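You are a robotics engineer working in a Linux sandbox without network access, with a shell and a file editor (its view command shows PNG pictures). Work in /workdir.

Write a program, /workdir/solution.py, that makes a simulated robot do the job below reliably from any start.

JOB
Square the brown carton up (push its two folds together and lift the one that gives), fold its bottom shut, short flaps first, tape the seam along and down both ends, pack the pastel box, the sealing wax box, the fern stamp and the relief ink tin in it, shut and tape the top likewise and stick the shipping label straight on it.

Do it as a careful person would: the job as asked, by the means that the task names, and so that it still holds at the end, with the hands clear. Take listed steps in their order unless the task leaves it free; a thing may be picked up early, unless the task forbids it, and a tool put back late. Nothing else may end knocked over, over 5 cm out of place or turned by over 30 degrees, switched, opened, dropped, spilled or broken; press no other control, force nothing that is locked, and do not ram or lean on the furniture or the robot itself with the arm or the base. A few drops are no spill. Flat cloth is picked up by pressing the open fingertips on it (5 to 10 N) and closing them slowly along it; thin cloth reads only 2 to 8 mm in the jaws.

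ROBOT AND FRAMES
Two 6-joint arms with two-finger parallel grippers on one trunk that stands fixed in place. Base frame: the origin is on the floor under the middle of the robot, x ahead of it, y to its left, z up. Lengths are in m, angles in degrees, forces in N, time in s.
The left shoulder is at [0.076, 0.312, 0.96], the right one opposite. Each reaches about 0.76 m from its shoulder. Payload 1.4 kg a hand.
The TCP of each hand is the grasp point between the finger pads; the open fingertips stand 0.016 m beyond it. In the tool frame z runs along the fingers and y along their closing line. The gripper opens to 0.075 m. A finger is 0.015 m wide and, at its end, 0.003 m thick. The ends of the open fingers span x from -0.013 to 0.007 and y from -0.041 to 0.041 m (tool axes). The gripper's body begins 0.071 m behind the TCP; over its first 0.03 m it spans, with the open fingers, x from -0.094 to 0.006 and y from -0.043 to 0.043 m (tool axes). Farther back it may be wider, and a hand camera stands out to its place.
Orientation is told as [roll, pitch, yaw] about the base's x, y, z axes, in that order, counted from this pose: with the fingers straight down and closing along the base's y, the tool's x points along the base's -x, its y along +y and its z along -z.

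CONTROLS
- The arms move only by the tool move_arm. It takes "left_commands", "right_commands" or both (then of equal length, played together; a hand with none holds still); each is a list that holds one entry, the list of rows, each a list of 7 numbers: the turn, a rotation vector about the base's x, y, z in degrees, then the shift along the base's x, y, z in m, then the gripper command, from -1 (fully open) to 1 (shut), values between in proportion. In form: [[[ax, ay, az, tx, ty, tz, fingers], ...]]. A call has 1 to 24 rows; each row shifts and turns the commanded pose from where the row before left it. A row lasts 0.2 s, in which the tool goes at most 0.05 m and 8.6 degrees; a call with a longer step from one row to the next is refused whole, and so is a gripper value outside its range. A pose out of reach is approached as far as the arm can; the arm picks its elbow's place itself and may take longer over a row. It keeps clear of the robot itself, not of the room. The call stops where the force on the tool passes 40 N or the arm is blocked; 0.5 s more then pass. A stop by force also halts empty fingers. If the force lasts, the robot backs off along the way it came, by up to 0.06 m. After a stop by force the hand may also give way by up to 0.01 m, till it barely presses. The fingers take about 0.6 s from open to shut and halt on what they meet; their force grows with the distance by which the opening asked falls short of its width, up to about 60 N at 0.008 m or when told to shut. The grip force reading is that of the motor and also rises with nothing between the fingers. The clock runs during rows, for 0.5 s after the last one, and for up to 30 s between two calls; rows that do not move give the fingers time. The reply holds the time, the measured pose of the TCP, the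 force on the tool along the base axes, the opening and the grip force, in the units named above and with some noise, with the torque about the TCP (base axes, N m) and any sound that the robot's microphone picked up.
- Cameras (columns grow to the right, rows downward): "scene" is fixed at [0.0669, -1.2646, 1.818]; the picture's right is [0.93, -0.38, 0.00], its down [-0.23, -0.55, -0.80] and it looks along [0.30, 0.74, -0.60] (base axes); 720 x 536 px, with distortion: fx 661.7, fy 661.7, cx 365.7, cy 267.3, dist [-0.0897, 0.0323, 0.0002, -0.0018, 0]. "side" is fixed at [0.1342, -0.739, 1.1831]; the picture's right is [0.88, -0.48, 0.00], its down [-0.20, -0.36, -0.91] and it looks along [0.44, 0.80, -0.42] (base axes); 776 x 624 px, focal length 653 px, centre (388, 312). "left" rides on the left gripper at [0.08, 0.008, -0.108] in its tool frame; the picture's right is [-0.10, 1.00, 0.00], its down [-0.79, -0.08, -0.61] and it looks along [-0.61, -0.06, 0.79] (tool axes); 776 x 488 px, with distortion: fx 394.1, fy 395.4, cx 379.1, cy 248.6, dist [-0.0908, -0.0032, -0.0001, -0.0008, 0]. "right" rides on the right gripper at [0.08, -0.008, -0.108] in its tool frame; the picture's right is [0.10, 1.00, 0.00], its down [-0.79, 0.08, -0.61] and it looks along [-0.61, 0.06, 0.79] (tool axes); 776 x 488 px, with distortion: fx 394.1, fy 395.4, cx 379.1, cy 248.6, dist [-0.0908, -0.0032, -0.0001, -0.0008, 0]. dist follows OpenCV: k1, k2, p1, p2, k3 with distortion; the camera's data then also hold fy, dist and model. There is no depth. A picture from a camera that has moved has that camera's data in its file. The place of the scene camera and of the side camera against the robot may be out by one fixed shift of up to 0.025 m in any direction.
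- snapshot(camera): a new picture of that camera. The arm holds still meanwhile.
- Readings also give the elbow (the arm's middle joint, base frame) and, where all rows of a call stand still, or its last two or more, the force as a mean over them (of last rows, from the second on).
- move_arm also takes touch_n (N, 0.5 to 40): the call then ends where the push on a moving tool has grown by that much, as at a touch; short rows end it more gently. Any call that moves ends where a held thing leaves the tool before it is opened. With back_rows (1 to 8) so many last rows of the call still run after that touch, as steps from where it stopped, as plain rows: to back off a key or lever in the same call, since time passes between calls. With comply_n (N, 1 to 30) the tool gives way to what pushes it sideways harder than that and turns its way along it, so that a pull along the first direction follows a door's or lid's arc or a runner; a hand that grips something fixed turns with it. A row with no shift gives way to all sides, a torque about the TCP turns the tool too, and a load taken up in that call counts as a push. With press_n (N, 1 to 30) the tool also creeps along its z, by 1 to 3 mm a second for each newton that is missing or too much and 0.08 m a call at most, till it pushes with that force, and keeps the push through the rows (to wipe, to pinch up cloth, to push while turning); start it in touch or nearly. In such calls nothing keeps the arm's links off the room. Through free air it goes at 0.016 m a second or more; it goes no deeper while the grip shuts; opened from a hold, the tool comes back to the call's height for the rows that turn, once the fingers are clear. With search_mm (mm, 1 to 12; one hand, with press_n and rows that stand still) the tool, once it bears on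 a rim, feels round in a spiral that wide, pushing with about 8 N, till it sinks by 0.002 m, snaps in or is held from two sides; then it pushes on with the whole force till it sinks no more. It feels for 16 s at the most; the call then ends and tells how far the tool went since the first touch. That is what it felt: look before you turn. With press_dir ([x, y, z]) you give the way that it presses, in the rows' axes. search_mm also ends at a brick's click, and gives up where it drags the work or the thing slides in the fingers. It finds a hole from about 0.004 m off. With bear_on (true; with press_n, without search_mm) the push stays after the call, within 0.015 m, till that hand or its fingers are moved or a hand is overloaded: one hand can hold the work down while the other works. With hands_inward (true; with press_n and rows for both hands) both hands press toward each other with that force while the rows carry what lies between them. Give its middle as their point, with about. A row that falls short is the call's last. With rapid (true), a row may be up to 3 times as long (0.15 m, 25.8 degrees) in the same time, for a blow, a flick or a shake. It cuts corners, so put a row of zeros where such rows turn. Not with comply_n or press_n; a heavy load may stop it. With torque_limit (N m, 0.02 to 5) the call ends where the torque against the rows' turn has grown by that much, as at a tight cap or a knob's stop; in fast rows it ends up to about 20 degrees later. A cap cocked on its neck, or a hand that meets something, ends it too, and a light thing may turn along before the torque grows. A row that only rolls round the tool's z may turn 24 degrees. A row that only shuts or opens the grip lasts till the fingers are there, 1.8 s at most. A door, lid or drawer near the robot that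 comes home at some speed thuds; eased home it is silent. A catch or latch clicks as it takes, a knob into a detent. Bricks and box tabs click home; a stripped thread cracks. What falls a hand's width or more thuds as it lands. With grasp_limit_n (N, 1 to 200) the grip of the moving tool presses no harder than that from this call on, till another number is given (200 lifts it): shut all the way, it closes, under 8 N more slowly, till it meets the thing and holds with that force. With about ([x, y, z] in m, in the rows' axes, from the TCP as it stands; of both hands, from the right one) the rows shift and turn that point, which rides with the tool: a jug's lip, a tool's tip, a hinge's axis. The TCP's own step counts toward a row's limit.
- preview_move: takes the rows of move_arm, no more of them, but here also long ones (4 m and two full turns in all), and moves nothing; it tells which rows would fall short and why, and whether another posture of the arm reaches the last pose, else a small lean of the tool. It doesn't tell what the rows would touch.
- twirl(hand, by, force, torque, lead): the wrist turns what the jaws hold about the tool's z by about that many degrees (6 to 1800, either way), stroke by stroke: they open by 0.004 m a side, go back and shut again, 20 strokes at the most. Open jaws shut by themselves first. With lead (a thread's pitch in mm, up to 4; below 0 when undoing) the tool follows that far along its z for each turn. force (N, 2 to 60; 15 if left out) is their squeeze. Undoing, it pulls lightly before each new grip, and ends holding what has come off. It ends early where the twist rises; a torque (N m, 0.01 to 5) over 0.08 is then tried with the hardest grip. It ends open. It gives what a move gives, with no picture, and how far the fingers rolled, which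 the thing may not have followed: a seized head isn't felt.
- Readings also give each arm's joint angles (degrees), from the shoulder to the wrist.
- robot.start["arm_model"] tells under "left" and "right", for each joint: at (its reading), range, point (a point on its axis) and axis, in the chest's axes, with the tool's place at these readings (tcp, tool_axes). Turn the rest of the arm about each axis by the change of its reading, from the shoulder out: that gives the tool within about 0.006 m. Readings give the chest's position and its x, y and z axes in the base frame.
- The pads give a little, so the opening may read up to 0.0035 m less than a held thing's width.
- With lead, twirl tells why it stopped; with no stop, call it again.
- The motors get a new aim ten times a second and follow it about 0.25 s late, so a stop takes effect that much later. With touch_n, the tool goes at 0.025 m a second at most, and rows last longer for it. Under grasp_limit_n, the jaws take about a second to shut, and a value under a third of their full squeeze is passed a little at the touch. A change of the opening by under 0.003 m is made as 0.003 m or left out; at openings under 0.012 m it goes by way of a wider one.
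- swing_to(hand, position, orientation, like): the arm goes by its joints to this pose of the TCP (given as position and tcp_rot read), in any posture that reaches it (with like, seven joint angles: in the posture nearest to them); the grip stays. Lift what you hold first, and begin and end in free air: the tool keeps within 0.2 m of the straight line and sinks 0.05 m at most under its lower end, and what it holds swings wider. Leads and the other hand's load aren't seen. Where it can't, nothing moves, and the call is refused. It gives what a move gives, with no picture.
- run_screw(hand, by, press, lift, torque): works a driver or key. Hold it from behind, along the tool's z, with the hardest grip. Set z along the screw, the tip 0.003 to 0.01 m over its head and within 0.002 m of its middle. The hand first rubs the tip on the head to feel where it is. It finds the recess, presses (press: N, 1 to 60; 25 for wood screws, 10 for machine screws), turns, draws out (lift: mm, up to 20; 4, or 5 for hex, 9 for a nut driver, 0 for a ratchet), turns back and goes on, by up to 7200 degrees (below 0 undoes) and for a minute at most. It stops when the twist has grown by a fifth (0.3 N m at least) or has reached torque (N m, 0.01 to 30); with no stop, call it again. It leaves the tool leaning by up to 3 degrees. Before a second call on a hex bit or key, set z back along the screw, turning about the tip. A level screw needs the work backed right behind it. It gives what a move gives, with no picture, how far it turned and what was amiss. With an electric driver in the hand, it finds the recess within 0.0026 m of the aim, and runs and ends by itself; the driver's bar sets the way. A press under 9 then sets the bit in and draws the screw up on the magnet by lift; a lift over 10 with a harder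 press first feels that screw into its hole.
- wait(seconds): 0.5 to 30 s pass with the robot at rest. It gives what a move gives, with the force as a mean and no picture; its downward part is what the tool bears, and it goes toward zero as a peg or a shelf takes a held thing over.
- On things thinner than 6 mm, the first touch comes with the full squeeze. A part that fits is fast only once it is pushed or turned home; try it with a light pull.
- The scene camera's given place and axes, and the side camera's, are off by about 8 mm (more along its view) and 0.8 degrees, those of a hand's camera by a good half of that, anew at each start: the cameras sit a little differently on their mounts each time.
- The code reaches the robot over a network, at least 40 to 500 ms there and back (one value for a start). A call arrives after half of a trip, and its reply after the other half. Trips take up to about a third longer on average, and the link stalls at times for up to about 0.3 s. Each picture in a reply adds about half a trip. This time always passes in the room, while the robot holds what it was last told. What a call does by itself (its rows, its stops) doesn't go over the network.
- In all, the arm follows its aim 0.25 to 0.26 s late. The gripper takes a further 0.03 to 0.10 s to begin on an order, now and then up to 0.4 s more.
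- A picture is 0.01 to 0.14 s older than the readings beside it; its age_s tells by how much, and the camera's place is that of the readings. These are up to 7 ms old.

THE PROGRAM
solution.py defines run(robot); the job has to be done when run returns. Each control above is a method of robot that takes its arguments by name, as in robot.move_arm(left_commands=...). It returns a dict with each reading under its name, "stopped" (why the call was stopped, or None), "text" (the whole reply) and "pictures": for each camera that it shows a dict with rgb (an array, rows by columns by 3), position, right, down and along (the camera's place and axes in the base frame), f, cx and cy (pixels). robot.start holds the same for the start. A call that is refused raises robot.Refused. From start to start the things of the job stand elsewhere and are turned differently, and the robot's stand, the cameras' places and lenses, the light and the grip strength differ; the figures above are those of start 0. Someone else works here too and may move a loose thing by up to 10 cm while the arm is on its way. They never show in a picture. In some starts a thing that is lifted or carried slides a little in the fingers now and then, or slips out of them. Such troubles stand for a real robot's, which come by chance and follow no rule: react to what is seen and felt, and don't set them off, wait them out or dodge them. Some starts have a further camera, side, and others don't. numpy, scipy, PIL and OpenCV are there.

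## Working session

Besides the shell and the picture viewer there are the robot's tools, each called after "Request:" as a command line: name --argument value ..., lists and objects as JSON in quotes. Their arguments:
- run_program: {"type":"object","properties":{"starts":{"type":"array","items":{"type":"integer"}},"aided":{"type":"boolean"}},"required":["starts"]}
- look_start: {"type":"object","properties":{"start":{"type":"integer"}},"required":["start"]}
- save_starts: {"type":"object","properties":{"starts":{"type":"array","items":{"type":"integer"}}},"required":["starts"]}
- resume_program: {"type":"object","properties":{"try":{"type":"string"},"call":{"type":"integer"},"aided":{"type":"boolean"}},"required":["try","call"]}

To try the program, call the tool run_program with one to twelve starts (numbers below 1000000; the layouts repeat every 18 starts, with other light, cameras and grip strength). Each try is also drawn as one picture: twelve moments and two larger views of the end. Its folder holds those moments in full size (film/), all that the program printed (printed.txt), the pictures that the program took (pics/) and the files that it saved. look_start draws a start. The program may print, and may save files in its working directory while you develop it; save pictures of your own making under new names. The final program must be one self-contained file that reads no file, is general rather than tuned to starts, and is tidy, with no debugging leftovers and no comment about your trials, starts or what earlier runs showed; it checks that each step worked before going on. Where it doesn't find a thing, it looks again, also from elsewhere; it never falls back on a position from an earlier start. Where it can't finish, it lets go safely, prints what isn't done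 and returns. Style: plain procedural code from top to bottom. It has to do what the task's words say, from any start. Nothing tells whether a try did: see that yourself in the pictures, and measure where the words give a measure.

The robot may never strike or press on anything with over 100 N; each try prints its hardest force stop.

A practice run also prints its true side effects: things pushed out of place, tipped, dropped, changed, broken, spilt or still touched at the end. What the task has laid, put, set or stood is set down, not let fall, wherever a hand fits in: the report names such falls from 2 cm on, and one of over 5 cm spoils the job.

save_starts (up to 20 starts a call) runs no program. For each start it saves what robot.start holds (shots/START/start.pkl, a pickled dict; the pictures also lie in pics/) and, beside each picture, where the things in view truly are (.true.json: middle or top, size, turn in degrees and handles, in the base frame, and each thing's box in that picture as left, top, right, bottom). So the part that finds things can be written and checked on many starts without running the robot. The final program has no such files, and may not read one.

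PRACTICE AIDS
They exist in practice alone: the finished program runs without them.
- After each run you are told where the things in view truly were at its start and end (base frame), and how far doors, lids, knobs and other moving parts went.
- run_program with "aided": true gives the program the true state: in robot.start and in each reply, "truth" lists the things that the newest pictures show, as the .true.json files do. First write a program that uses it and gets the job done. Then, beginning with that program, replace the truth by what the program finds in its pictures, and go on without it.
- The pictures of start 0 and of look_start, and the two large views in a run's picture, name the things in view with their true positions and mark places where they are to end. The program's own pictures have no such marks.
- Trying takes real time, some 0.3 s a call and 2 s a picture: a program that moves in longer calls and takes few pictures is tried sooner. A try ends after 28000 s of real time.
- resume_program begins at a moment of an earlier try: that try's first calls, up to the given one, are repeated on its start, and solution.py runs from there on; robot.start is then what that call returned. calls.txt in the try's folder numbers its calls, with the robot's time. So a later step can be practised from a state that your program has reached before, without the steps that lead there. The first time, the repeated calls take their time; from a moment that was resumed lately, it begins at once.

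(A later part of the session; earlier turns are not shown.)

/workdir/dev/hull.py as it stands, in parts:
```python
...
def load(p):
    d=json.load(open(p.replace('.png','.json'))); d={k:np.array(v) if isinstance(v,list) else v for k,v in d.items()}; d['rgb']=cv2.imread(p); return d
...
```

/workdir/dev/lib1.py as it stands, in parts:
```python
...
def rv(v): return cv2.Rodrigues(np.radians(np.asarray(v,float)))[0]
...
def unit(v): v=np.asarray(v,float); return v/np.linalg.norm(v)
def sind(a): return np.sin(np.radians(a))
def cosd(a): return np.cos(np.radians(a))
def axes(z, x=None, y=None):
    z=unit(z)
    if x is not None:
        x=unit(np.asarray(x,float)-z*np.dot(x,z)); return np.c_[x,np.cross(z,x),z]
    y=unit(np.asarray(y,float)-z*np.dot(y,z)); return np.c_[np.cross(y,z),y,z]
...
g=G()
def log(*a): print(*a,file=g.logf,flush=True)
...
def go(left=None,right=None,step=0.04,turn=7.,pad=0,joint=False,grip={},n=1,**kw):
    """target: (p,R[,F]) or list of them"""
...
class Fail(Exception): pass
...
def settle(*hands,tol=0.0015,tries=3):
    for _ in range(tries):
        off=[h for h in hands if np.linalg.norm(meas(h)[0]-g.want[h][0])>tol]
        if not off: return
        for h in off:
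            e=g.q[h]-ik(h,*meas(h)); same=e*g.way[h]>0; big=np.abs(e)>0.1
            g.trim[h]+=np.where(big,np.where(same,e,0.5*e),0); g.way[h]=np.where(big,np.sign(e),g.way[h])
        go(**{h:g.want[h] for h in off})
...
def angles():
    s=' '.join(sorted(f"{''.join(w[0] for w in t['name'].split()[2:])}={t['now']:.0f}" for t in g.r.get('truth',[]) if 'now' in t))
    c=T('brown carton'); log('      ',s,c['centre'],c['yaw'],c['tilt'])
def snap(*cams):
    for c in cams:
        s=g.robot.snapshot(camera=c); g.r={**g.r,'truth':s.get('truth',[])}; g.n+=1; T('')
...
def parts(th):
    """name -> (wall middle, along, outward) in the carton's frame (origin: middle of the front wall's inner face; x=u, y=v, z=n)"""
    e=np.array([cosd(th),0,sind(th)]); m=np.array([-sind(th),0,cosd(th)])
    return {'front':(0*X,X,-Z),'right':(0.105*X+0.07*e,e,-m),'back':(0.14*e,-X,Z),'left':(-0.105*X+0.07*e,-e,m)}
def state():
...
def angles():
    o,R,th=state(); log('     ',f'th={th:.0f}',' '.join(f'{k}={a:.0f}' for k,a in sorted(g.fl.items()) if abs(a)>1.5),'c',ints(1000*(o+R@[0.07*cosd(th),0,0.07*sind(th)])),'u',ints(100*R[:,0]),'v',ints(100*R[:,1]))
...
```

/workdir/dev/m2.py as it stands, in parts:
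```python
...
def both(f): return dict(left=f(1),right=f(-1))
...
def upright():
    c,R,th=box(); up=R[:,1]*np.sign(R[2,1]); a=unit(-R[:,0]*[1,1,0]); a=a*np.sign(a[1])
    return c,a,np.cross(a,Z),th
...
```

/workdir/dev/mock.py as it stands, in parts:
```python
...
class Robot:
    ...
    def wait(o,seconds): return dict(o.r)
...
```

```bash
cd /workdir; cat dev/m2.py; echo ------; cat dev/e17.py
```

```text
def arc(B,u,th,r=0.14): return B+r*cosd(th)*u+(0.0035+r*sind(th))*Z
def square():
    A,B,u,v=carton()
    RR=axes(-Z*cosd(30)-u*sind(30)+0.1*v,y=-u)
    RL=axes(-Z*cosd(20)+v*sind(20)+0.15*u,y=v)
    E=A+0.105*u-0.121*v
    pl=tip(E-0.015*v,RL); pr=tip(B+0.16*u-0.09*v,RR)
    go(left=[(pl+0.14*Z,RL),(pl+0.025*Z,RL)],right=[(pr+0.14*Z,RR),(pr+0.025*Z,RR)],grip={'left':1,'right':1})
    go(left=(pl-0.002*Z,RL),right=(pr-0.003*Z,RR),step=0.006)
    dl=meas('left')[0][2]-pl[2]; dr=meas('right')[0][2]-pr[2]; pl=pl+dl*Z; log(dl,dr)
    go(left=(pl+0.006*Z,RL),right=(pr+(dr+0.02)*Z,RR)); settle('left')
    for d in (0.006,0.012,0.018,0.025):
        go(left=(pl+0.006*Z+d*v,RL),step=0.003); settle('left')
    go(left=(pl-0.002*Z+0.027*v,RL),step=0.002); angles(); log('height',meas('left')[0][2]-pl[2])
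    pl=meas('left')[0]
    go(left=(pl-0.006*Z,RL,-10*Z),n=5)
    A,B,u,v=carton(); B=B-0.104*v+dr*Z
    go(right=(tip(B+0.15*u+0.002*Z,RR),RR),step=0.006); settle('right')
    go(right=(tip(B+0.13*u+0.001*Z,RR),RR),step=0.004)
    go(right=(tip(B+0.13*u+0.001*Z,RR),RR,-3*u),n=4)
    E=pl+0.016*RL[:,2]; R1=RL; R2=RR
    def C(th):
        R=rv(-u*np.clip(th-60,0,40)*0.4)@R2; return tip(arc(B,u,th,0.135)-np.interp(th,(120,150),(0.008,-0.002))*Z,R),R
    for ths in ((6,),(14,24),(40,60,80),(95,110,125)):
        RL=rv(u*min(16,ths[0]*0.7))@R1; pl=tip(E,RL)
        go(right=[(*C(th),-(3 if th<30 else 1)*u) for th in ths],left=[(pl-0.006*Z,RL,-10*Z)]*len(ths),step=0.008); angles()
    go(left=[(pl+0.005*Z-0.005*v,RL),(pl+0.04*Z-0.07*v-0.05*u,RL)],step=0.02); angles()
    for th in (140,152):
        go(right=(*C(th),-2*Z),step=0.008); angles()
    go(right=[C(th) for th in (135,120,105,90,75)],step=0.015); angles()
    go(right=(g.want['right'][0]+0.04*Z,g.want['right'][1]),step=0.02); angles()
def box():
    o,R,th=state(); return o+R@[0.07*cosd(th),0,0.07*sind(th)],R,th
def both(f): return dict(left=f(1),right=f(-1))
def standup(c1,psi1):
    o,R,th=state(); c=box()[0]; u=unit(R[:,0]*[1,1,0]); psi0=np.degrees(np.arctan2(u[0],-u[1]))
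    def at(k,lift=0,back=0):
        u=rv(Z*(psi0+(psi1-psi0)*min(1,1.5*k)))@-Y; R=rv(-u*90*k)@np.c_[u,np.cross(Z,u),Z]
        m=c+(c1-c)*k; m[2]=0.72+0.122*sind(90*k)+0.0735*cosd(90*k)+lift
        slack=s0*max(0,1-k*4)-s1*max(0,k*4-3); Rt=rv(-X*slack)@axes(Y*cosd(a)+X*sind(a),y=Z)
        return m+R@(np.array([0.07*cosd(th)+x,-0.122+0.016,0.0718])-back*(Y+0.7*X)),R@Rt
    C=[]
    for a in (20,30,40,50,60,68):
      for x in (-0.04,-0.02,0.0):
        for s0 in (0,6,12,18):
          for s1 in (0,6,12):
            C.append((min(8,*[margin(ik('left',*p)) for p in (at(0,0,0.055),at(0),at(0.5,0.012),at(0.75,0.012),at(1,0.012),at(1,0,0.05))])-0.2*(s0+s1)-abs(a-40)*0.02,a,x,s0,s1))
    log(max(C)); _,a,x,s0,s1=max(C)
    go(right=(np.array([0.34,-0.34,0.98]),rpy([0,-20,0])),grip={'right':1},joint=True)
    go(left=at(0,0,0.055),grip={'left':-0.3},joint=True); settle('left',tol=0.003)
    go(left=at(0),step=0.015); angles()
    go(grip={'left':1},n=4); angles()
    if g.r['left_grip_width']<0.0003: log('empty?')
    for ks in ((0.1,0.2,0.33),(0.5,0.66),(0.8,0.9,1)):
        go(left=[at(k,0.012) for k in ks],step=0.025,turn=6); angles()
    go(left=at(1,-0.002),step=0.005); angles()
    go(grip={'left':-0.3},n=4); angles()
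    go(left=at(1,0,0.05)); angles()
def upright():
    c,R,th=box(); up=R[:,1]*np.sign(R[2,1]); a=unit(-R[:,0]*[1,1,0]); a=a*np.sign(a[1])
    return c,a,np.cross(a,Z),th
def fit(h,f,cands,obst,w=0,need=0.012):
    """f(*cand) -> list of poses; best candidate by reach and clearance"""
    H=hull(w); H=H[H[:,2]<-0.015]; out=[]
    for c in cands:
        ps=f(*c); m=min(margin(ik(h,*p[:2])) for p in ps)
        if m<0: out.append((m-100,m,0,c)); continue
        cl=min(sdf(p[0]+H@p[1].T,*b).min() for p,B in zip(ps,obst if isinstance(obst[0],list) else [obst]*len(ps)) for b in B)
        out.append((min(m,10)+min(cl,need)*1000+0.01*m+10*cl,m,cl,c))
    o=max(out); log('  fit',h,f'{o[1]:.0f} {o[2]*1000:.0f}',o[3]); return o[3]
def leaning(az,lean,roll):
    """tool pointing toward azimuth az, lean from the vertical; roll 0: camera underneath"""
    return rv(Z*az)@rv(-Y*lean)@R0@rv(-Z*roll)
import itertools
from scipy.spatial import cKDTree
def fold(kind,angs,M,end='b',shorts=80,far='right',dry=None):
    c,a,f,th=upright() if dry is None else dry; Rc=np.c_[-a,-Z if end=='b' else Z,f if end=='b' else -f]; o=c-0.07*Rc[:,2]; P={}
    w=0.045 if kind=='short' else 0; DENSE=hull(w,True)-[0,0,0.016]; psi=np.degrees(np.arctan2(f[1],f[0]))
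    out={1:a,-1:-a} if kind=='short' else {1:-f,-1:f} if far=='right' else {1:f,-1:-f}
    half,hc=(0.1068,0.0467) if kind=='short' else (0.0718,0.0507); rad=0.053
    def push(s,ang,gap=0,up=0,F=0):
        r=Z*cosd(ang)-out[s]*sind(ang); n=out[s]*cosd(ang)+Z*sind(ang); az,l0,l1,roll=P[s]; R=leaning(az+psi,np.interp(ang,(45,140),(l0,l1)),roll)
        d=DENSE@R.T; off=0.00175-(d[(d@r<0.0712-rad)&(d@r>-rad)]@n).min()
        return tip(c+hc*Z+half*out[s]+rad*r+(off+gap)*n+up*Z,R),R,-F*n
    top=max(angs); probe=(0,45,90,top)
    for s,h in ((1,'left'),(-1,'right')):
        def F(*k):
            P[s]=k; return [push(s,0,0.02,0.02)]+[push(s,an) for an in probe]
        def B(an):
            fl=dict(l=an,r=an) if kind=='short' else dict(l=shorts,r=shorts,f=an,b=an)
            return [b for k,b in panels(o,Rc,90,{k+end:v for k,v in fl.items()}).items() if k[0] not in 'lr' or len(k)>2 or kind=='long']+[(c+0.1*Z-s*0.11*a,np.c_[a,f,Z],np.array([0.1,0.2,0.3]))]
        if kind=='short': C=[(-s*90,l,m,0) for l in (35,45,55) for m in (25,30,35,40)]
        else: C=[(-s*az,l,l,r) for az in ((50,60,70) if out[s]@f<0 else (80,90,100)) for l in (40,50,60) for r in range(-90,91,30)]
        P[s]=fit(h,F,C,[B(an) for an in (0,)+probe],w)
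    if dry: return
    go(**both(lambda s:[push(s,0,0.02,0.03),push(s,0,0.012)]),grip={'left':1-w/0.0375,'right':1-w/0.0375},joint=True); settle('left','right',tol=0.003); angles()
    last=0
    for an,m in zip(angs,M):
        k=max(1,int(abs(an-last)/10))
        go(**both(lambda s:[push(s,x,F=m*min(1,x/20)/rad) for x in np.linspace(last,an,k+1)[1:]]),step=0.008,n=2); angles(); last=an
        if abs(g.th-90)>25: raise Fail('sheared')
        if an==top: snap('side')
    go(**both(lambda s:push(s,last,0.01,0.03)),step=0.02); angles()
    go(**both(lambda s:push(s,45,0.02,0.05)),step=0.02)
def main():
    square()
    standup(np.array([0.458,-0.05,0]),-3)
    fold('short',(10,20,40,60,80,100,120,100,80,55,90,120,120,120,120,120,100,80,55,100,140,115,90,70),(.4,.45,.45,.45,.45,.45,.45,.25,.1,0,.3,.45,.45,.45,.45,.45,.25,.1,0,.3,.45,.25,.1,0))
    fold('long',(10,20,40,60,80,90,100,80,60,45),(.4,.45,.5,.5,.5,.5,.5,.25,.1,0))
    snap('scene')
------
def padfold(seq,w=0.022):
    c,a,f,th=upright(); psi=np.degrees(np.arctan2(f[1],f[0])); o,Rc,th=state(); e=unit(Rc@parts(th)['right'][1]*[1,1,0]); e*=np.sign(e@f); m=np.cross(Z,e)
    rad=0.056
    def push(s,ang,gap=0,up=0,F=0):
        k=np.clip(1-ang/40,0,1); mm=unit(a+(m-a)*k); ee=np.cross(mm,Z)
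        r=Z*cosd(ang)-s*mm*sind(ang); n=s*mm*cosd(ang)+Z*sind(ang); lean=np.interp(ang,(20,90),(42,28))
        R=rv(-s*ee*np.interp(ang,(0,90),(8,20)))@axes(-Z*cosd(lean)+ee*sind(lean),y=mm)
        pt=c+0.0467*Z+s*0.1068*a+0.015*ee+rad*r+(0.00175+gap)*n+up*Z
        return pt-R@[0,s*w/2,0.016],R,-F*n
    grip={'left':1-w/0.0375,'right':1-w/0.0375}
    go(**both(lambda s:[push(s,0,0.008,0.045)]),grip=grip,joint=True); settle('left','right',tol=0.003)
    go(**both(lambda s:push(s,0,0.008)),step=0.01); angles()
    last=0
    for an,M,*wait in seq:
        k=max(1,int(abs(an-last)/10))
        go(**both(lambda s:[push(s,x,F=M*min(1,x/20)/rad) for x in np.linspace(last,an,k+1)[1:]]),step=0.008,n=2); angles(); last=an
        if wait: g.r=g.robot.wait(seconds=wait[0]); log(' wait',wait); angles()
        if abs(g.th-90)>25: raise Fail('sheared')
        if an==60: snap('side')
    go(**both(lambda s:push(s,last,0.01,0.04)),step=0.02); angles(); snap('side')
def main():
    padfold([(8,.4),(16,.4),(25,.45),(40,.45),(60,.45),(80,.45),(100,.45),(70,.1),(45,0),(80,.3),(100,.45,10),(70,.1),(50,0,5),(100,.4),(115,.45,10),(80,.1),(55,0)])
```

```bash
cd /workdir; cat dev/lg dev/pics dev/mock.py; cat runs/028_start0/log.txt | head -60; ls runs/028_start0 runs/028_start0/pics runs/028_start0/film
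```

```text
#!/bin/bash
# one line per move, without positions unless $2 is given
r=${1:-$(ls -d /workdir/runs/* | tail -1)}; [ "$r" = . ] && r=$(ls -d /workdir/runs/* | tail -1); echo $r
if [ -z "$2" ]; then P='s/([LR]) [-0-9,]+ /\1 /g'; else P=''; fi
sed -E "s/np.float64//g; s/ v [-0-9,]+//; s/ w[0-9.]+//g; $P" $r/log.txt | awk '/^t[0-9]/{printf "\n%s",$0;next}{sub(/^ +/," ");printf "%s",$0}'; echo
#!/bin/bash
# dev/pics [run] [scale] [cols]: contact sheet of the program's pictures (without the start ones)
r=${1:-$(ls -d /workdir/runs/* | tail -1)}
python3 /workdir/dev/sheet.py $(ls $r/pics/*.png | grep -v /000_ | tail -${4:-16}) -c ${3:-4} -s ${2:-0.55} -o /workdir/view/b.jpg
import sys,os,pickle,numpy as np,importlib.util
sys.path.insert(0,'/workdir/dev'); from truth import truth
RUN=sys.argv[1] if 'start' in sys.argv[1] else None; s=int(sys.argv[1].split('start')[-1]); d=f'/tmp/mock_start{s}'; os.makedirs(d,exist_ok=True); os.chdir(d)
spec=importlib.util.spec_from_file_location('sol','/workdir/solution.py'); S=importlib.util.module_from_spec(spec); spec.loader.exec_module(S)
class Robot:
    class Refused(Exception): pass
    def __init__(o):
        if RUN:
            t=float([l.split()[1] for l in open(f'/workdir/runs/{RUN}/calls.txt') if l.split()[0]==sys.argv[2]][0])
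            o.start=min(pickle.load(open(f'/workdir/runs/{RUN}/hist.pkl','rb')),key=lambda e:abs(e[0]['t']-t))[0]
        else: o.start=pickle.load(open(f'/workdir/shots/{s}/start.pkl','rb')); o.start['truth']=list(truth(s).values())
        o.r=dict(o.start); o.r['text']=''
    def move_arm(o,**k):
        for h in ('left','right'):
            if h+'_commands' in k:
                p=np.array(o.r[h+'_position']); R=S.rpy(o.r[h+'_tcp_rot'])
                for r in k[h+'_commands'][0]:
                    p=p+r[3:6]; R=S.rv(r[:3])@R; q=S.ik(h,p,R)
                    pass
                o.r[h+'_position']=p; o.r[h+'_tcp_rot']=S.torpy(R); o.r[h+'_joint angles']=np.insert(q,2,0)
        return dict(o.r)
    def snapshot(o,camera): return dict(o.r)
    def wait(o,seconds): return dict(o.r)
S.run(Robot())

print(''.join(l for l in open('log.txt') if any(k in l for k in ('WARN','FAIL','fit','NO M','note'))),'calls',S.g.n)
resumed /workdir/runs/026_start0/hist.pkl 85.1 85.1
t88.5 L 492,71,1002 e-1,1,0/0 F0,0,0 w21.6 R 472,-143,1000 e0,1,-3/0 F-1,0,1 w22.0
t90.6 L 492,70,956 e-1,0,-1/0 F0,0,-1 w21.6 R 471,-144,955 e-1,0,-2/0 F0,0,0 w22.0
      th=79 ft=2 c 478,-35,841 u -10,-100,0 v 0,0,-100
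t92.0 L 488,54,956 e-1,-1,-2/1 F-1,-2,0 w21.8 R 476,-126,954 e0,2,-3/1 F0,2,1 w22.2
      th=79 lb=6 rb=8 c 480,-33,841 u -9,-100,0 v 0,0,-100
t93.5 L 485,47,955 e-2,-1,-1/1 F-1,-5,-2 w22.0 R 476,-118,952 e0,2,-4/1 F1,5,-1 w22.4
      th=79 lb=14 rb=17 c 479,-33,841 u -9,-100,0 v 0,0,-100
t94.9 L 482,36,951 e-6,-4,-2/2 F-1,-6,-3 w22.0 R 476,-108,948 e-1,5,-5/1 F0,6,-1 w22.4
      th=80 bb=-3 fb=-2 ft=2 lb=29 rb=30 c 477,-33,841 u -10,-100,0 v 0,0,-100
t96.3 L 485,26,950 e-4,-2,3/1 F0,-6,-6 w22.4 R 470,-96,933 e-7,4,-14/3 F-1,4,-1 w22.2
      th=88 lb=31 rb=57 c 475,-41,841 u -13,-99,0 v 0,0,-100
t98.1 L 490,21,948 e0,5,14/2 F2,-7,-12 w23.1 R 471,-90,914 e-8,-2,-19/3 F-1,3,-3 w22.0
      th=92 bt=3 lb=34 rb=80 c 477,-45,841 u -13,-99,0 v 0,0,-100
t100.8 L 500,20,946 e10,11,30/5 F4,-7,-16 w23.5 R 478,-90,903 e-3,-9,-13/3 F-1,2,-5 w22.0
      th=93 bt=10 ft=-6 lb=33 rb=91 c 486,-48,841 u -13,-99,0 v -1,0,-100
t102.8 L 513,21,943 e23,11,46/8 F4,-5,-18 w24.4 R 489,-95,890 e8,-13,-7/3 F-3,0,-6 w21.8
      th=93 bt=19 ft=-12 lb=32 rb=101 c 499,-49,839 u -13,-99,0 v -2,0,-100
t105.0 L 508,18,951 e19,6,26/5 F0,-4,-6 w23.1 R 476,-84,917 e-4,0,-8/1 F-1,0,0 w22.0
      th=93 bt=14 lb=31 rb=80 c 494,-52,840 u -13,-99,0 v -1,0,-100
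   TEXT ['stopped in row 4 (left hand): the held thing left the tool; the commanded pose is now the measured one']
t107.1 L 499,20,952 e10,-5,8/2 F0,0,0 w21.6 R 478,-95,940 e0,2,-4/1 F0,0,0 w22.0
FAIL stopped in row 4 (left hand): the held thing left the tool; the commanded pose is now the measured one
runs/028_start0:
calls.txt
film
film.png
hist.pkl
log.txt
pics
printed.txt
solution.py

runs/028_start0/film:
00_83s.png
01_89s.png
02_89s.png
03_95s.png
04_95s.png
05_101s.png
06_101s.png
07_107s.png
08_107s.png
09_108s.png
10_108s.png
11_108s.png

runs/028_start0/pics:
068_side.json
068_side.png
075_scene.json
075_scene.png
```

View /workdir/runs/028_start0/pics/068_side.png

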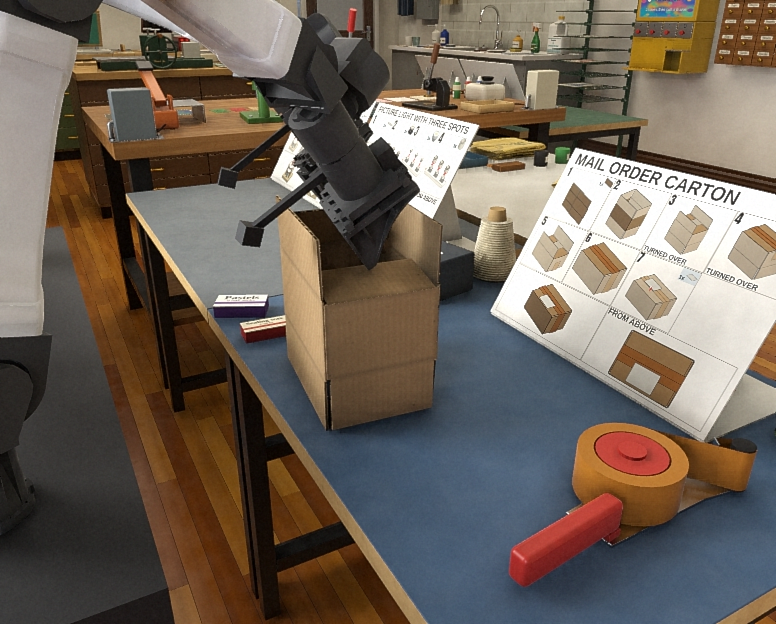

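```bash
cd /workdir; python3 - <<'E'
import json,glob
d=json.load(open('shots/0/pics/000_scene.true.json'))
it=d if isinstance(d,list) else d.get('things',d)
for t in it:
    print({k:v for k,v in t.items() if k not in('box',)})
E
cat runs/028_start0/printed.txt | head -20
```

```text
{'name': 'brown carton', 'centre': [0.54, -0.063, 0.722], 'size': [0.21, 0.101, 0.004], 'yaw': -111.0, 'tilt': 0, 'foot_top_z': [0.72, 0.723]}
{'name': 'pastel box', 'centre': [0.405, 0.252, 0.731], 'size': [0.085, 0.048, 0.022], 'yaw': -26.0, 'tilt': 0, 'foot_top_z': [0.72, 0.742]}
{'name': 'brown carton inside', 'top': [0.498, -0.047, 0.793], 'size': [0.198, 0.128], 'yaw': -111.0}
{'name': 'sealing wax box', 'centre': [0.414, 0.148, 0.73], 'size': [0.075, 0.036, 0.02], 'yaw': -4.0, 'tilt': 0, 'foot_top_z': [0.72, 0.74]}
{'name': 'fern stamp', 'centre': [0.572, 0.229, 0.732], 'size': [0.044, 0.056, 0.024], 'yaw': -149.0, 'tilt': 0, 'foot_top_z': [0.72, 0.744]}
{'name': 'relief ink tin', 'centre': [0.535, 0.124, 0.737], 'size': [0.05, 0.05, 0.035], 'yaw': 62.0, 'tilt': 0, 'foot_top_z': [0.72, 0.755]}
{'name': 'shipping label', 'centre': [0.703, 0.185, 0.795], 'size': [0.06, 0.09, 0.0], 'yaw': -78.0, 'tilt': 0, 'foot_top_z': [0.794, 0.796]}
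{'name': 'brown carton back bottom flap', 'centre': [0.409, -0.163, 0.731], 'handles': [[0.371, -0.185, 0.731]], 'moves': 'turns', 'axis': [-0.36, -0.93, 0.0], 'pivot': [0.442, -0.176, 0.731], 'now': 0.0, 'shut_open': [90.0, 0.0]}
{'name': 'brown carton front bottom flap', 'centre': [0.459, -0.032, 0.722], 'handles': [[0.446, 0.009, 0.722]], 'moves': 'turns', 'axis': [0.36, 0.93, 0.0], 'pivot': [0.493, -0.045, 0.722], 'now': 0.0, 'shut_open': [90.0, 0.0]}
{'name': 'brown carton right bottom flap', 'centre': [0.4, -0.197, 0.724], 'handles': [[0.383, -0.166, 0.723]], 'moves': 'turns', 'axis': [0.36, 0.93, -0.03], 'pivot': [0.433, -0.21, 0.724], 'now': -0.0, 'shut_open': [90.0, 0.0]}
{'name': 'brown carton left bottom flap', 'centre': [0.476, -0.001, 0.728], 'handles': [[0.442, -0.012, 0.729]], 'moves': 'turns', 'axis': [-0.36, -0.93, 0.03], 'pivot': [0.509, -0.014, 0.728], 'now': 0.0, 'shut_open': [90.0, 0.0]}
{'name': 'brown carton back wall', 'centre': [0.489, -0.194, 0.731], 'moves': 'turns', 'axis': [-0.93, 0.36, 0.0], 'pivot': [0.452, -0.292, 0.729], 'now': 178.0, 'shut_open': [90.0, 0.0]}
{'name': 'brown carton right wall', 'centre': [0.477, -0.227, 0.724], 'moves': 'turns', 'axis': [-0.93, 0.36, 0.0], 'pivot': [0.502, -0.161, 0.723], 'now': 2.0, 'shut_open': [90.0, 0.0]}
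{'name': 'brown carton left wall', 'centre': [0.553, -0.031, 0.728], 'moves': 'turns', 'axis': [-0.93, 0.36, 0.0], 'pivot': [0.527, -0.096, 0.729], 'now': 2.0, 'shut_open': [90.0, 0.0]}
{'name': 'brown carton back top flap', 'centre': [0.57, -0.225, 0.731], 'handles': [[0.595, -0.235, 0.731]], 'moves': 'turns', 'axis': [0.36, 0.93, 0.0], 'pivot': [0.537, -0.212, 0.731], 'now': 0.0, 'shut_open': [90.0, 0.0]}
{'name': 'brown carton right top flap', 'centre': [0.554, -0.256, 0.724], 'handles': [[0.579, -0.266, 0.724]], 'moves': 'turns', 'axis': [-0.36, -0.93, 0.03], 'pivot': [0.52, -0.244, 0.724], 'now': -0.0, 'shut_open': [90.0, 0.0]}
```

```bash
cd /workdir; cat > dev/e18.py <<'E'
def padfold(seq):
    c,a,f,th=upright(); psi=np.degrees(np.arctan2(f[1],f[0])); o,Rc,th=state(); e=unit(Rc@parts(th)['right'][1]*[1,1,0]); e*=np.sign(e@f); m=np.cross(Z,e)
    rad=0.056; W=[0.05]
    def push(s,ang,gap=0,up=0,F=0):
        k=np.clip(1-ang/40,0,1); mm=unit(a+(m-a)*k); ee=np.cross(mm,Z)
        r=Z*cosd(ang)-s*mm*sind(ang); n=s*mm*cosd(ang)+Z*sind(ang); lean=np.interp(ang,(20,90,120),(42,28,20))
        R=rv(-s*ee*np.interp(ang,(0,90),(8,20)))@axes(-Z*cosd(lean)+ee*sind(lean),y=mm)
        pt=c+0.0467*Z+s*0.1068*a+0.02*ee+rad*r+(0.00175+gap)*n+up*Z
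        return pt-R@[0.004,s*W[0]/2,0.016],R,-F*n
    grip=lambda:{'left':1-W[0]/0.0375,'right':1-W[0]/0.0375}
    go(**both(lambda s:[push(s,0,0.012,0.045)]),grip=grip(),joint=True); settle('left','right',tol=0.003)
    go(**both(lambda s:push(s,0,0.012)),step=0.01); angles()
    last=0
    for an,M,*wait in seq:
        k=max(1,int(abs(an-last)/10))
        if last>=60: W[0]=max(0.014,W[0]-0.018)
        go(**both(lambda s:[push(s,x,F=M*min(1,x/20)/rad) for x in np.linspace(last,an,k+1)[1:]]),step=0.008,n=2,grip=grip()); angles(); last=an
        if wait: g.r=g.robot.wait(seconds=wait[0]); log(' wait',wait); angles()
        if abs(g.th-90)>25: raise Fail('sheared')
        if an==115: snap('side')
    go(**both(lambda s:push(s,last,0.01,0.05)),step=0.02); angles(); snap('side')
def main():
    padfold([(8,.4),(16,.4),(25,.45),(40,.45),(60,.45),(80,.45),(100,.45),(70,.1),(45,0),(80,.3),(100,.45,20),(70,.1),(50,0,5),(100,.4),(115,.45,10),(80,.1),(55,0)])
E
cat dev/lib1.py dev/m2.py dev/e18.py > solution.py; python3 dev/mock.py 026_start0 43
```

```text
 calls 68
```

Request:
resume_program --try "026_start0" --call 43 --aided true

```text
start 0: the program ran to its end; ended at 165 s after 26 calls; force stops 0; side effects: none; picture: runs/029_start0/film.png
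truly, at the start (base frame, m): brown carton middle [0.54, -0.063, 0.722], turned -111.0 degrees; pastel box middle [0.405, 0.252, 0.731], turned -26.0 degrees; brown carton inside top [0.498, -0.047, 0.793], turned -111.0 degrees; sealing wax box middle [0.414, 0.148, 0.73], turned -4.0 degrees; fern stamp middle [0.572, 0.229, 0.732], turned -149.0 degrees; relief ink tin middle [0.535, 0.124, 0.737], turned 62.0 degrees; shipping label middle [0.703, 0.185, 0.795], turned -78.0 degrees; brown carton back bottom flap middle [0.409, -0.163, 0.731], turned to 0.0 degrees (shut 90.0, open 0.0); brown carton front bottom flap middle [0.459, -0.032, 0.722], turned to 0.0 degrees (shut 90.0, open 0.0); brown carton right bottom flap middle [0.4, -0.197, 0.724], turned to -0.0 degrees (shut 90.0, open 0.0); brown carton left bottom flap middle [0.476, -0.001, 0.728], turned to 0.0 degrees (shut 90.0, open 0.0); brown carton back wall middle [0.489, -0.194, 0.731], turned to 178.0 degrees (shut 90.0, open 0.0); brown carton right wall middle [0.477, -0.227, 0.724], turned to 2.0 degrees (shut 90.0, open 0.0); brown carton left wall middle [0.553, -0.031, 0.728], turned to 2.0 degrees (shut 90.0, open 0.0); brown carton back top flap middle [0.57, -0.225, 0.731], turned to 0.0 degrees (shut 90.0, open 0.0); brown carton right top flap middle [0.554, -0.256, 0.724], turned to -0.0 degrees (shut 90.0, open 0.0)
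truly, at the end (base frame, m): brown carton middle [0.423, -0.003, 0.841], turned -108.0 degrees; pastel box middle [0.405, 0.252, 0.731], turned -26.0 degrees; brown carton inside top [0.491, -0.025, 0.886], turned -108.0 degrees; sealing wax box middle [0.414, 0.148, 0.73], turned -4.0 degrees; shipping label middle [0.703, 0.185, 0.795], turned -78.0 degrees; brown carton right bottom flap middle [0.468, -0.1, 0.903], turned to 65.6 degrees (shut 90.0, open 0.0); brown carton front bottom flap middle [0.423, -0.003, 0.928], turned to 0.4 degrees (shut 90.0, open 0.0); brown carton left bottom flap middle [0.511, 0.04, 0.881], turned to 101.4 degrees (shut 90.0, open 0.0); brown carton back bottom flap middle [0.558, -0.054, 0.928], turned to -1.4 degrees (shut 90.0, open 0.0); brown carton left wall middle [0.524, 0.073, 0.841], turned to 87.2 degrees (shut 90.0, open 0.0); brown carton right wall middle [0.457, -0.13, 0.841], turned to 87.2 degrees (shut 90.0, open 0.0); brown carton back wall middle [0.557, -0.054, 0.841], turned to 92.8 degrees (shut 90.0, open 0.0); brown carton left top flap middle [0.524, 0.073, 0.759], turned to 0.0 degrees (shut 90.0, open 0.0); brown carton front top flap middle [0.423, -0.003, 0.755], turned to 0.4 degrees (shut 90.0, open 0.0); brown carton right top flap middle [0.457, -0.13, 0.759], turned to -0.0 degrees (shut 90.0, open 0.0); brown carton back top flap middle [0.556, -0.054, 0.755], turned to 1.9 degrees (shut 90.0, open 0.0)
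truly, parts that move: brown carton back bottom flap turns from 90 (shut) to 0 (open) degrees: 0 at the start, -7.1 to 1.5 on the way, -1.4 at the end; brown carton front bottom flap turns from 90 (shut) to 0 (open) degrees: 0 at the start, -2.2 to 0.4 on the way, 0.4 at the end; brown carton right bottom flap turns from 90 (shut) to 0 (open) degrees: -0 at the start, -0 to 121.5 on the way, 65.6 at the end; brown carton left bottom flap turns from 90 (shut) to 0 (open) degrees: 0 at the start, 0 to 148 on the way, 101.4 at the end; brown carton back wall turns from 90 (shut) to 0 (open) degrees: 178 at the start, 92.7 to 178 on the way, 92.8 at the end; brown carton right wall turns from 90 (shut) to 0 (open) degrees: 2 at the start, 2 to 87.3 on the way, 87.2 at the end; brown carton left wall turns from 90 (shut) to 0 (open) degrees: 2 at the start, 2 to 87.3 on the way, 87.2 at the end; brown carton back top flap turns from 90 (shut) to 0 (open) degrees: 0 at the start, -1.1 to 12 on the way, 1.9 at the end
```

```bash
cd /workdir; dev/lg
```

```text
/workdir/runs/029_start0
resumed /workdir/runs/026_start0/hist.pkl 85.1 85.1
t88.5 L e0,1,-1/0 F-1,1,1 R e0,1,-4/1 F0,0,1
t89.8 R e1,1,0/0 F0,0,1
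t91.9 L e-1,0,-1/0 F0,0,0 R e0,1,-1/0 F0,0,0 th=79 ft=2 c 478,-35,841 u -10,-100,0
t93.5 L e-5,-1,-4/1 F-1,-2,1 R e1,3,-4/1 F-1,2,2 th=79 lb=6 rb=9 c 479,-33,841 u -7,-100,0
t94.9 L e-5,-3,-4/2 F-1,-5,-1 R e0,3,-5/1 F1,5,-1 th=81 lb=14 rb=18 c 479,-36,841 u -8,-100,0
t96.3 L e-7,-6,-5/2 F-1,-6,-3 R e-1,6,-8/2 F0,6,-1 th=81 bb=-3 fb=-2 ft=2 lb=27 rb=33 c 477,-36,841 u -9,-100,0
t97.8 L e-10,-7,-7/2 F-1,-5,-3 R e-5,5,-12/2 F-1,4,-1 th=84 bb=-3 fb=-2 lb=48 rb=51 c 475,-37,841 u -12,-99,0
t99.6 L e-9,-4,-10/2 F0,-3,-5 R e-8,1,-16/3 F-1,3,-4 th=87 ft=2 lb=75 rb=74 c 473,-38,841 u -13,-99,0
t101.4 L e-11,1,-22/4 F-1,0,-4 R e-11,1,-23/4 F-1,0,-2 th=87 ft=4 lb=116 rb=100 c 469,-38,841 u -13,-99,0
t103.2 L e-12,8,-21/4 F-1,2,-3 R e-13,-8,-24/5 F-1,-2,-2 th=87 bb=-6 lb=136 rb=122 c 471,-39,841 u -13,-99,0
t105.5 L e-6,-2,-7/1 F-1,1,1 R e-4,1,-7/2 F0,0,-1 th=87 bt=2 lb=89 rb=75 c 478,-34,841 u -17,-99,0
t107.3 L e-1,0,-2/0 F0,0,1 R e1,0,-1/0 F0,0,0 th=87 bt=2 lb=71 rb=63 c 478,-34,841 u -17,-99,0
t109.5 L e-12,6,-18/4 F0,0,-1 R e-11,-4,-20/4 F0,0,-1 th=87 lb=112 rb=99 c 474,-34,841 u -17,-98,0
t111.3 L e-14,15,-28/6 F-1,1,-2 R e-11,-10,-14/4 F-1,-1,-4 th=87 bb=-4 bt=2 lb=143 rb=114 c 476,-35,841 u -18,-98,0 wait [20] th=87 bb=-4 bt=2 lb=143 rb=114 c 476,-35,841 u -17,-99,0
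t134.6 L e-7,1,-12/2 F0,0,0 R e-5,1,-8/1 F-1,0,0 th=87 bt=2 lb=96 rb=75 c 482,-31,841 u -22,-98,0
t136.4 L e0,0,-3/0 F-1,1,1 R e1,1,-1/1 F0,0,0 th=87 bt=2 lb=96 rb=66 c 482,-31,841 u -22,-98,0 wait [5] th=87 bt=2 lb=96 rb=66 c 482,-31,841 u -22,-98,0
t145.6 L e-12,14,-27/6 F-1,1,-2 R e-9,-8,-11/4 F0,-1,-5 th=87 bb=-3 bt=6 lb=140 rb=111 c 482,-34,842 u -25,-97,0
t147.0 L e-8,15,-21/5 F-1,3,-1 R e1,-9,1/3 F-1,-2,-5 th=87 bb=-7 bt=12 lb=148 rb=112 c 490,-36,841 u -25,-97,0 wait [10] th=87 bb=-7 bt=12 lb=148 rb=112 c 490,-36,841 u -25,-97,0
t160.9 L e-7,0,-11/2 F0,1,1 R e-1,1,-7/1 F0,0,-1 th=87 bt=2 lb=102 rb=85 c 489,-29,841 u -31,-95,0
t162.8 L e-1,0,-2/0 F-1,1,1 R e1,0,-1/0 F0,0,0 th=87 bt=2 lb=101 rb=66 c 490,-29,841 u -31,-95,0
t164.4 L e-1,-1,-2/1 F-1,1,1 R e-1,0,-2/0 F-1,-1,2 th=87 bt=2 lb=101 rb=66 c 490,-29,841 u -31,-95,0
```

```bash
cd /workdir
tail -3 runs/029_start0/calls.txt | cut -c1-100; cat > dev/e19.py <<'E'
def longfold(seq):
    c,a,f,th=upright(); rad=0.054; W=[0.045]; lean=45; off=0.028
    def pose(s,rho): return rv(-s*a*rho)@axes(-Z*cosd(lean)-s*a*sind(lean),x=s*a-Z*5)
    def push(s,ang,gap=0,up=0,F=0):
        out=-s*f; r=Z*cosd(ang)-out*sind(ang); n=out*cosd(ang)+Z*sind(ang)
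        R=pose(s,np.interp(ang,(0,50,90),(8,20,12)))
        pt=c+0.0507*Z+0.0718*out+s*off*a+rad*r+(0.00175+gap)*n+up*Z
        return pt-R@[0.005,np.sign(R[:,1]@out)*W[0]/2,0.016],R,-F*n
    def hold(s,x,F=0,up=0,w=0.04):
        R=pose(s,0); return c+(0.0525+up)*Z+x*a-R@[0.007,0,0.016],R,-F*Z
    grip=lambda:{'left':1-W[0]/0.0375,'right':1-W[0]/0.0375}
    go(**both(lambda s:[push(s,0,0.012,0.05)]),grip=grip(),joint=True); settle('left','right',tol=0.003)
    go(**both(lambda s:push(s,0,0.012)),step=0.01); angles()
    last=0
    for an,M,w in seq:
        k=max(1,int(abs(an-last)/10)); W[0]=w
        go(**both(lambda s:[push(s,x,F=M*min(1,x/20)/rad) for x in np.linspace(last,an,k+1)[1:]]),step=0.008,n=2,grip=grip()); angles(); last=an
        if abs(g.th-90)>25: raise Fail('sheared')
        if an==40: snap('side')
    W[0]=0.036
    go(**both(lambda s:hold(s,s*off,6)),n=4,grip=grip()); angles(); snap('side')
    go(left=[hold(1,off,0,0.015),hold(1,0.075,0,0.015),hold(1,0.075,8)],right=[hold(-1,-off,10)]*3,n=2); angles()
    go(right=[hold(-1,-off,0,0.01),hold(-1,-0.1,0,0.1)],n=2); angles(); snap('side')
def main():
    longfold([(8,.4,.045),(16,.4,.045),(25,.45,.04),(40,.45,.032),(55,.4,.028),(70,.35,.02),(85,.3,.02)])
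E
cat dev/lib1.py dev/m2.py dev/e19.py > solution.py; python3 dev/mock.py 029_start0 $(tail -1 runs/029_start0/calls.txt | awk '{print $1}')
```

```text
67 162.8 s move_arm
68 164.4 s move_arm
69 165.0 s snapshot
   WARN ('right', array([ 15.,  59.,  13.,  85.,  49., -45.]))
FAIL reach
 calls 66
```

```bash
cd /workdir; python3 - <<'E'
s=open('dev/e19.py').read()
s=s.replace("R=pose(s,np.interp(ang,(0,50,90),(8,20,12)))","rho=np.interp(ang,(0,50,90),(8,20,12) if s>0 else (-32,-5,0)); R=pose(s,rho); gap+=0.02*np.tan(np.radians(max(0,-rho-ang)))")
s=s.replace("lean=45","lean=48")
open('dev/e19.py','w').write(s)
E
cat dev/lib1.py dev/m2.py dev/e19.py > solution.py; python3 dev/mock.py 029_start0 68
```

```text
   WARN ('left', array([ 23.,  69.,  25.,  85.,  45., -82.]))
FAIL reach
 calls 79
```

```bash
cd /workdir; python3 - <<'E'
s=open('dev/e19.py').read()
s=s.replace("R=pose(s,0); return","R=rv(Z*(35 if x>0.04 else 0))@pose(s,0); return")
s=s.replace("W[0]=0.036","W[0]=0.044")
open('dev/e19.py','w').write(s)
E
cat dev/lib1.py dev/m2.py dev/e19.py > solution.py; python3 dev/mock.py 029_start0 68
```

```text
   WARN ('left', array([ 23.,  69.,  25.,  85.,  45., -82.]))
FAIL reach
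 calls 79
```

```bash
cd /workdir; tail -8 /tmp/mock_start0/log.txt
```

```text
   TEXT ['']
t164.4 L 488,23,885 e1,12,-44/6 F-2,3,5 w14.3 R 454,-75,872 e-36,-8,-55/11 F-2,-3,6 w14.3
      th=87 bt=2 lb=101 rb=66 c 490,-29,841 u -31,-95,0 v 0,0,-100
   TEXT ['']
t164.4 L 483,21,871 e-8,12,-44/7 F-1,3,5 w14.3 R 464,-77,864 e-22,-11,-48/8 F-3,-3,6 w14.3
      th=87 bt=2 lb=101 rb=66 c 490,-29,841 u -31,-95,0 v 0,0,-100
   WARN ('left', array([ 23.,  69.,  25.,  85.,  45., -82.]))
FAIL reach
```

```bash
cd /workdir; sed -i 's/(35 if x>0.04 else 0)/(35 if s>0 else 0)/' dev/e19.py
cat dev/lib1.py dev/m2.py dev/e19.py > solution.py; python3 dev/mock.py 029_start0 68
```

```text
 calls 83
```

Request:
resume_program --try "029_start0" --call 68 --aided true

```text
start 0: the program ran to its end; ended at 178 s after 7 calls; force stops 0; side effects: order carton back bottom is still touched; order carton front bottom is still touched; picture: runs/030_start0/film.png
truly, at the start (base frame, m): brown carton middle [0.54, -0.063, 0.722], turned -111.0 degrees; pastel box middle [0.405, 0.252, 0.731], turned -26.0 degrees; brown carton inside top [0.498, -0.047, 0.793], turned -111.0 degrees; sealing wax box middle [0.414, 0.148, 0.73], turned -4.0 degrees; fern stamp middle [0.572, 0.229, 0.732], turned -149.0 degrees; relief ink tin middle [0.535, 0.124, 0.737], turned 62.0 degrees; shipping label middle [0.703, 0.185, 0.795], turned -78.0 degrees; brown carton back bottom flap middle [0.409, -0.163, 0.731], turned to 0.0 degrees (shut 90.0, open 0.0); brown carton front bottom flap middle [0.459, -0.032, 0.722], turned to 0.0 degrees (shut 90.0, open 0.0); brown carton right bottom flap middle [0.4, -0.197, 0.724], turned to -0.0 degrees (shut 90.0, open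 0.0); brown carton left bottom flap middle [0.476, -0.001, 0.728], turned to 0.0 degrees (shut 90.0, open 0.0); brown carton back wall middle [0.489, -0.194, 0.731], turned to 178.0 degrees (shut 90.0, open 0.0); brown carton right wall middle [0.477, -0.227, 0.724], turned to 2.0 degrees (shut 90.0, open 0.0); brown carton left wall middle [0.553, -0.031, 0.728], turned to 2.0 degrees (shut 90.0, open 0.0); brown carton back top flap middle [0.57, -0.225, 0.731], turned to 0.0 degrees (shut 90.0, open 0.0); brown carton right top flap middle [0.554, -0.256, 0.724], turned to -0.0 degrees (shut 90.0, open 0.0)
truly, at the end (base frame, m): brown carton middle [0.422, 0.005, 0.841], turned -121.0 degrees; pastel box middle [0.405, 0.252, 0.731], turned -26.0 degrees; sealing wax box middle [0.414, 0.148, 0.73], turned -4.0 degrees; shipping label middle [0.703, 0.185, 0.795], turned -78.0 degrees; brown carton front bottom flap middle [0.423, 0.005, 0.928], turned to 1.3 degrees (shut 90.0, open 0.0); brown carton back bottom flap middle [0.546, -0.067, 0.928], turned to 1.3 degrees (shut 90.0, open 0.0); brown carton left bottom flap middle [0.521, 0.03, 0.889], turned to 89.4 degrees (shut 90.0, open 0.0); brown carton right bottom flap middle [0.445, -0.094, 0.903], turned to 65.6 degrees (shut 90.0, open 0.0); brown carton back wall middle [0.546, -0.067, 0.841], turned to 89.1 degrees (shut 90.0, open 0.0); brown carton left wall middle [0.539, 0.06, 0.841], turned to 90.9 degrees (shut 90.0, open 0.0); brown carton right wall middle [0.429, -0.123, 0.841], turned to 90.9 degrees (shut 90.0, open 0.0); brown carton front top flap middle [0.422, 0.005, 0.755], turned to 0.5 degrees (shut 90.0, open 0.0); brown carton back top flap middle [0.546, -0.067, 0.755],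 turned to 1.1 degrees (shut 90.0, open 0.0); brown carton left top flap middle [0.539, 0.06, 0.759], turned to 0.0 degrees (shut 90.0, open 0.0); brown carton right top flap middle [0.429, -0.123, 0.759], turned to -0.0 degrees (shut 90.0, open 0.0); label feeder middle [0.741, 0.193, 0.757], turned -78.0 degrees
truly, parts that move: brown carton back bottom flap turns from 90 (shut) to 0 (open) degrees: 0 at the start, -7.1 to 10.2 on the way, 1.3 at the end; brown carton front bottom flap turns from 90 (shut) to 0 (open) degrees: 0 at the start, -2.2 to 4.5 on the way, 1.3 at the end; brown carton right bottom flap turns from 90 (shut) to 0 (open) degrees: -0 at the start, -0 to 121.5 on the way, 65.6 at the end; brown carton left bottom flap turns from 90 (shut) to 0 (open) degrees: 0 at the start, 0 to 148 on the way, 89.4 at the end; brown carton back wall turns from 90 (shut) to 0 (open) degrees: 178 at the start, 88.7 to 178 on the way, 89.1 at the end; brown carton right wall turns from 90 (shut) to 0 (open) degrees: 2 at the start, 2 to 91.3 on the way, 90.9 at the end; brown carton left wall turns from 90 (shut) to 0 (open) degrees: 2 at the start, 2 to 91.3 on the way, 90.9 at the end; brown carton back top flap turns from 90 (shut) to 0 (open) degrees: 0 at the start, -1.1 to 12 on the way, 1.1 at the end
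```

```bash
cd /workdir; dev/lg; dev/pics "" 0.6 3
```

```text
/workdir/runs/030_start0
resumed /workdir/runs/029_start0/hist.pkl 164.4 164.4
t168.5 L e-1,1,-2/1 F0,0,0 R e1,-1,-2/0 F0,0,0
t170.6 L e0,0,-4/0 F0,1,1 R e1,-2,-2/0 F1,1,-1 th=87 bt=2 lb=101 rb=66 c 490,-29,841 u -31,-95,0
t172.6 L e7,1,0/1 F2,-1,-1 R e-4,-4,-7/2 F-2,2,-1 th=91 bb=9 fb=4 lb=90 rb=66 c 491,-31,842 u -43,-90,0
t174.0 L e0,5,-1/1 F6,-3,-3 R e-2,-8,-7/2 F-6,3,0 th=91 bb=10 fb=4 lb=90 rb=66 c 487,-32,841 u -47,-88,0
t175.4 L e-6,9,1/3 F9,-5,-5 R e2,-13,-6/3 F-6,5,-4 th=91 bb=10 fb=4 lb=90 rb=66 c 486,-33,841 u -51,-86,0 TEXT ['stopped in row 2 (right hand): the arm was blocked (hand on something outside); the commanded pose is now the measured one']
t177.3 L e-25,14,-7/8 F0,0,0 R e22,-19,6/7 F1,0,-1FAIL stopped in row 2 (right hand): the arm was blocked (hand on something outside); the commanded pose is now the measured one
```

View /workdir/view/b.jpg

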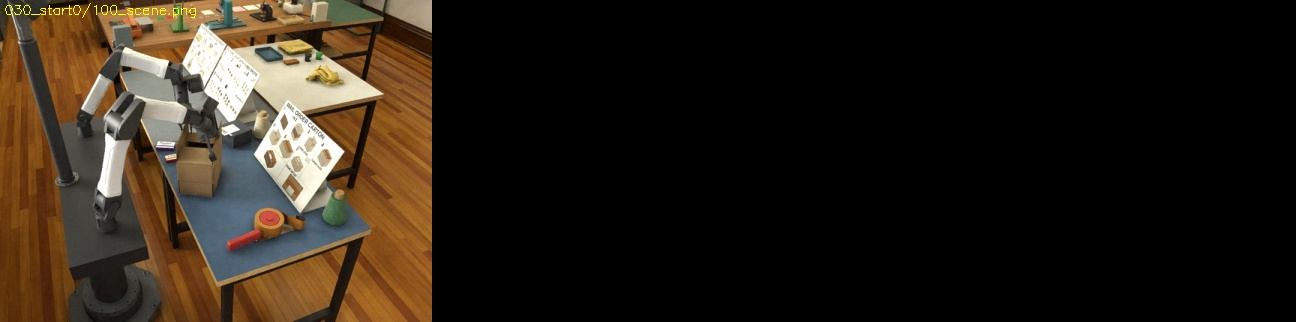

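```bash
cd /workdir; cat > dev/m3.py <<'E'
def grips(w): return {'left':1-w/0.0375,'right':1-w/0.0375}
def shortfold():
    c,a,f,th=upright(); o,Rc,th=state(); e=unit(Rc@parts(th)['right'][1]*[1,1,0]); e*=np.sign(e@f); m=np.cross(Z,e)
    rad=0.056
    def push(s,ang,w,gap=0,up=0,F=0):
        k=np.clip(1-ang/40,0,1); mm=unit(a+(m-a)*k); ee=np.cross(mm,Z)
        r=Z*cosd(ang)-s*mm*sind(ang); n=s*mm*cosd(ang)+Z*sind(ang); lean=np.interp(ang,(20,90),(42,28))
        R=rv(-s*Z*np.interp(ang,(60,115),(0,50)))@rv(-s*ee*np.interp(ang,(0,60,115),(8,16,4)))@axes(-Z*cosd(lean)+ee*sind(lean),y=mm)
        pt=c+0.0467*Z+s*0.1068*a+0.012*ee+rad*r+(0.00175+gap)*n+up*Z
        return pt-R@[0.004,s*w/2,0.016],R,-F*(n+0.3*cosd(min(ang,90))*r)
    go(**both(lambda s:[push(s,0,0.05,0.012,0.045)]),grip=grips(0.05),joint=True); settle('left','right',tol=0.003)
    go(**both(lambda s:push(s,0,0.05,0.012)),step=0.01); angles()
    last=0
    for an,M,w in [(10,.35,.05),(25,.4,.05),(45,.35,.05),(65,.3,.04),(85,.25,.02),(105,.2,.0),(130,.2,0)]:
        k=max(1,int(abs(an-last)/10))
        go(**both(lambda s:[push(s,x,w,F=M*min(1,x/20)/rad) for x in np.linspace(last,an,k+1)[1:]]),step=0.008,n=2,grip=grips(w)); angles(); last=an
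        if abs(g.th-90)>25: raise Fail('sheared')
    go(**both(lambda s:push(s,136,0,F=3.5))); angles()
    for t in (2,3): g.r=g.robot.wait(seconds=t)
    go(**both(lambda s:push(s,110,0,up=0.045)),step=0.02); angles()
    go(**both(lambda s:push(s,110,0,up=0.11))); angles()
def longfold():
    c,a,f,th=upright(); rad=0.054; lean=50; off=0.02
    def pose(s,rho): return rv(-s*a*rho)@axes(-Z*cosd(lean)-s*a*sind(lean),x=s*a-Z*5)
    def push(s,ang,w,gap=0,up=0,F=0):
        out=-s*f; r=Z*cosd(ang)-out*sind(ang); n=out*cosd(ang)+Z*sind(ang)
        rho=np.interp(ang,(0,50,90),(8,20,12) if s>0 else (-28,-5,0)); R=pose(s,rho); gap+=0.02*np.tan(np.radians(max(0,-rho-ang)))
        pt=c+0.0507*Z+0.0718*out+s*off*a+rad*r+(0.00175+gap)*n+up*Z
        return pt-R@[0.005,np.sign(R[:,1]@out)*w/2,0.016],R,-F*(n+cosd(ang)*(0.4*r+s*a*0.2))
    go(**both(lambda s:[push(s,0,0.045,0.012,0.05)]),grip=grips(0.045),joint=True); settle('left','right',tol=0.003)
    go(**both(lambda s:push(s,0,0.045,0.012)),step=0.01); angles()
    last=0
    for an,M,w in [(10,.35,.045),(25,.4,.04),(40,.35,.032),(55,.3,.028),(70,.3,.02),(85,.3,.02)]:
        k=max(1,int(abs(an-last)/10))
        go(**both(lambda s:[push(s,x,w,F=M*min(1,x/20)/rad) for x in np.linspace(last,an,k+1)[1:]]),step=0.008,n=2,grip=grips(w)); angles(); last=an
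        if an==40: snap('side')
    def hold(s,x,F=0,up=0):
        c,a,f,th=upright(); R=rv(Z*(30 if s>0 else 0))@axes(-Z*cosd(lean)-s*a*sind(lean),x=s*a-Z*5); return c+(0.0525+up)*Z+x*a-R@[0.007,0,0.016],R,-F*Z
    go(**both(lambda s:hold(s,s*off,6)),n=4,grip=grips(0.044)); angles(); snap('side')
    go(left=[hold(1,off,0,0.015),hold(1,0.075,0,0.015),hold(1,0.075,8)],right=[hold(-1,-off,10)]*3,n=2); angles()
    go(right=[hold(-1,-off,0,0.01),hold(-1,-0.1,0,0.1)],n=2); angles(); snap('side')
E
cat > dev/e20.py <<'E'
def main():
    shortfold(); longfold()
E
cat dev/lib1.py dev/m2.py dev/m3.py dev/e20.py > solution.py; python3 dev/mock.py 026_start0 43
```

```text
   WARN ('left', array([ 30.,  50.,  31.,  75.,  76., -16.]))
FAIL reach
 calls 58
```

```bash
cd /workdir; sed -i 's/go(\*\*both(lambda s:push(s,110,0,up=0.11))); angles()/go(**both(lambda s:(g.want["left" if s>0 else "right"][0]+0.07*Z+s*0.02*a,leaning(-s*60,50,0)))); angles()/' dev/m3.py
cat dev/lib1.py dev/m2.py dev/m3.py dev/e20.py > solution.py; python3 dev/mock.py 026_start0 43
```

```text
 calls 75
```

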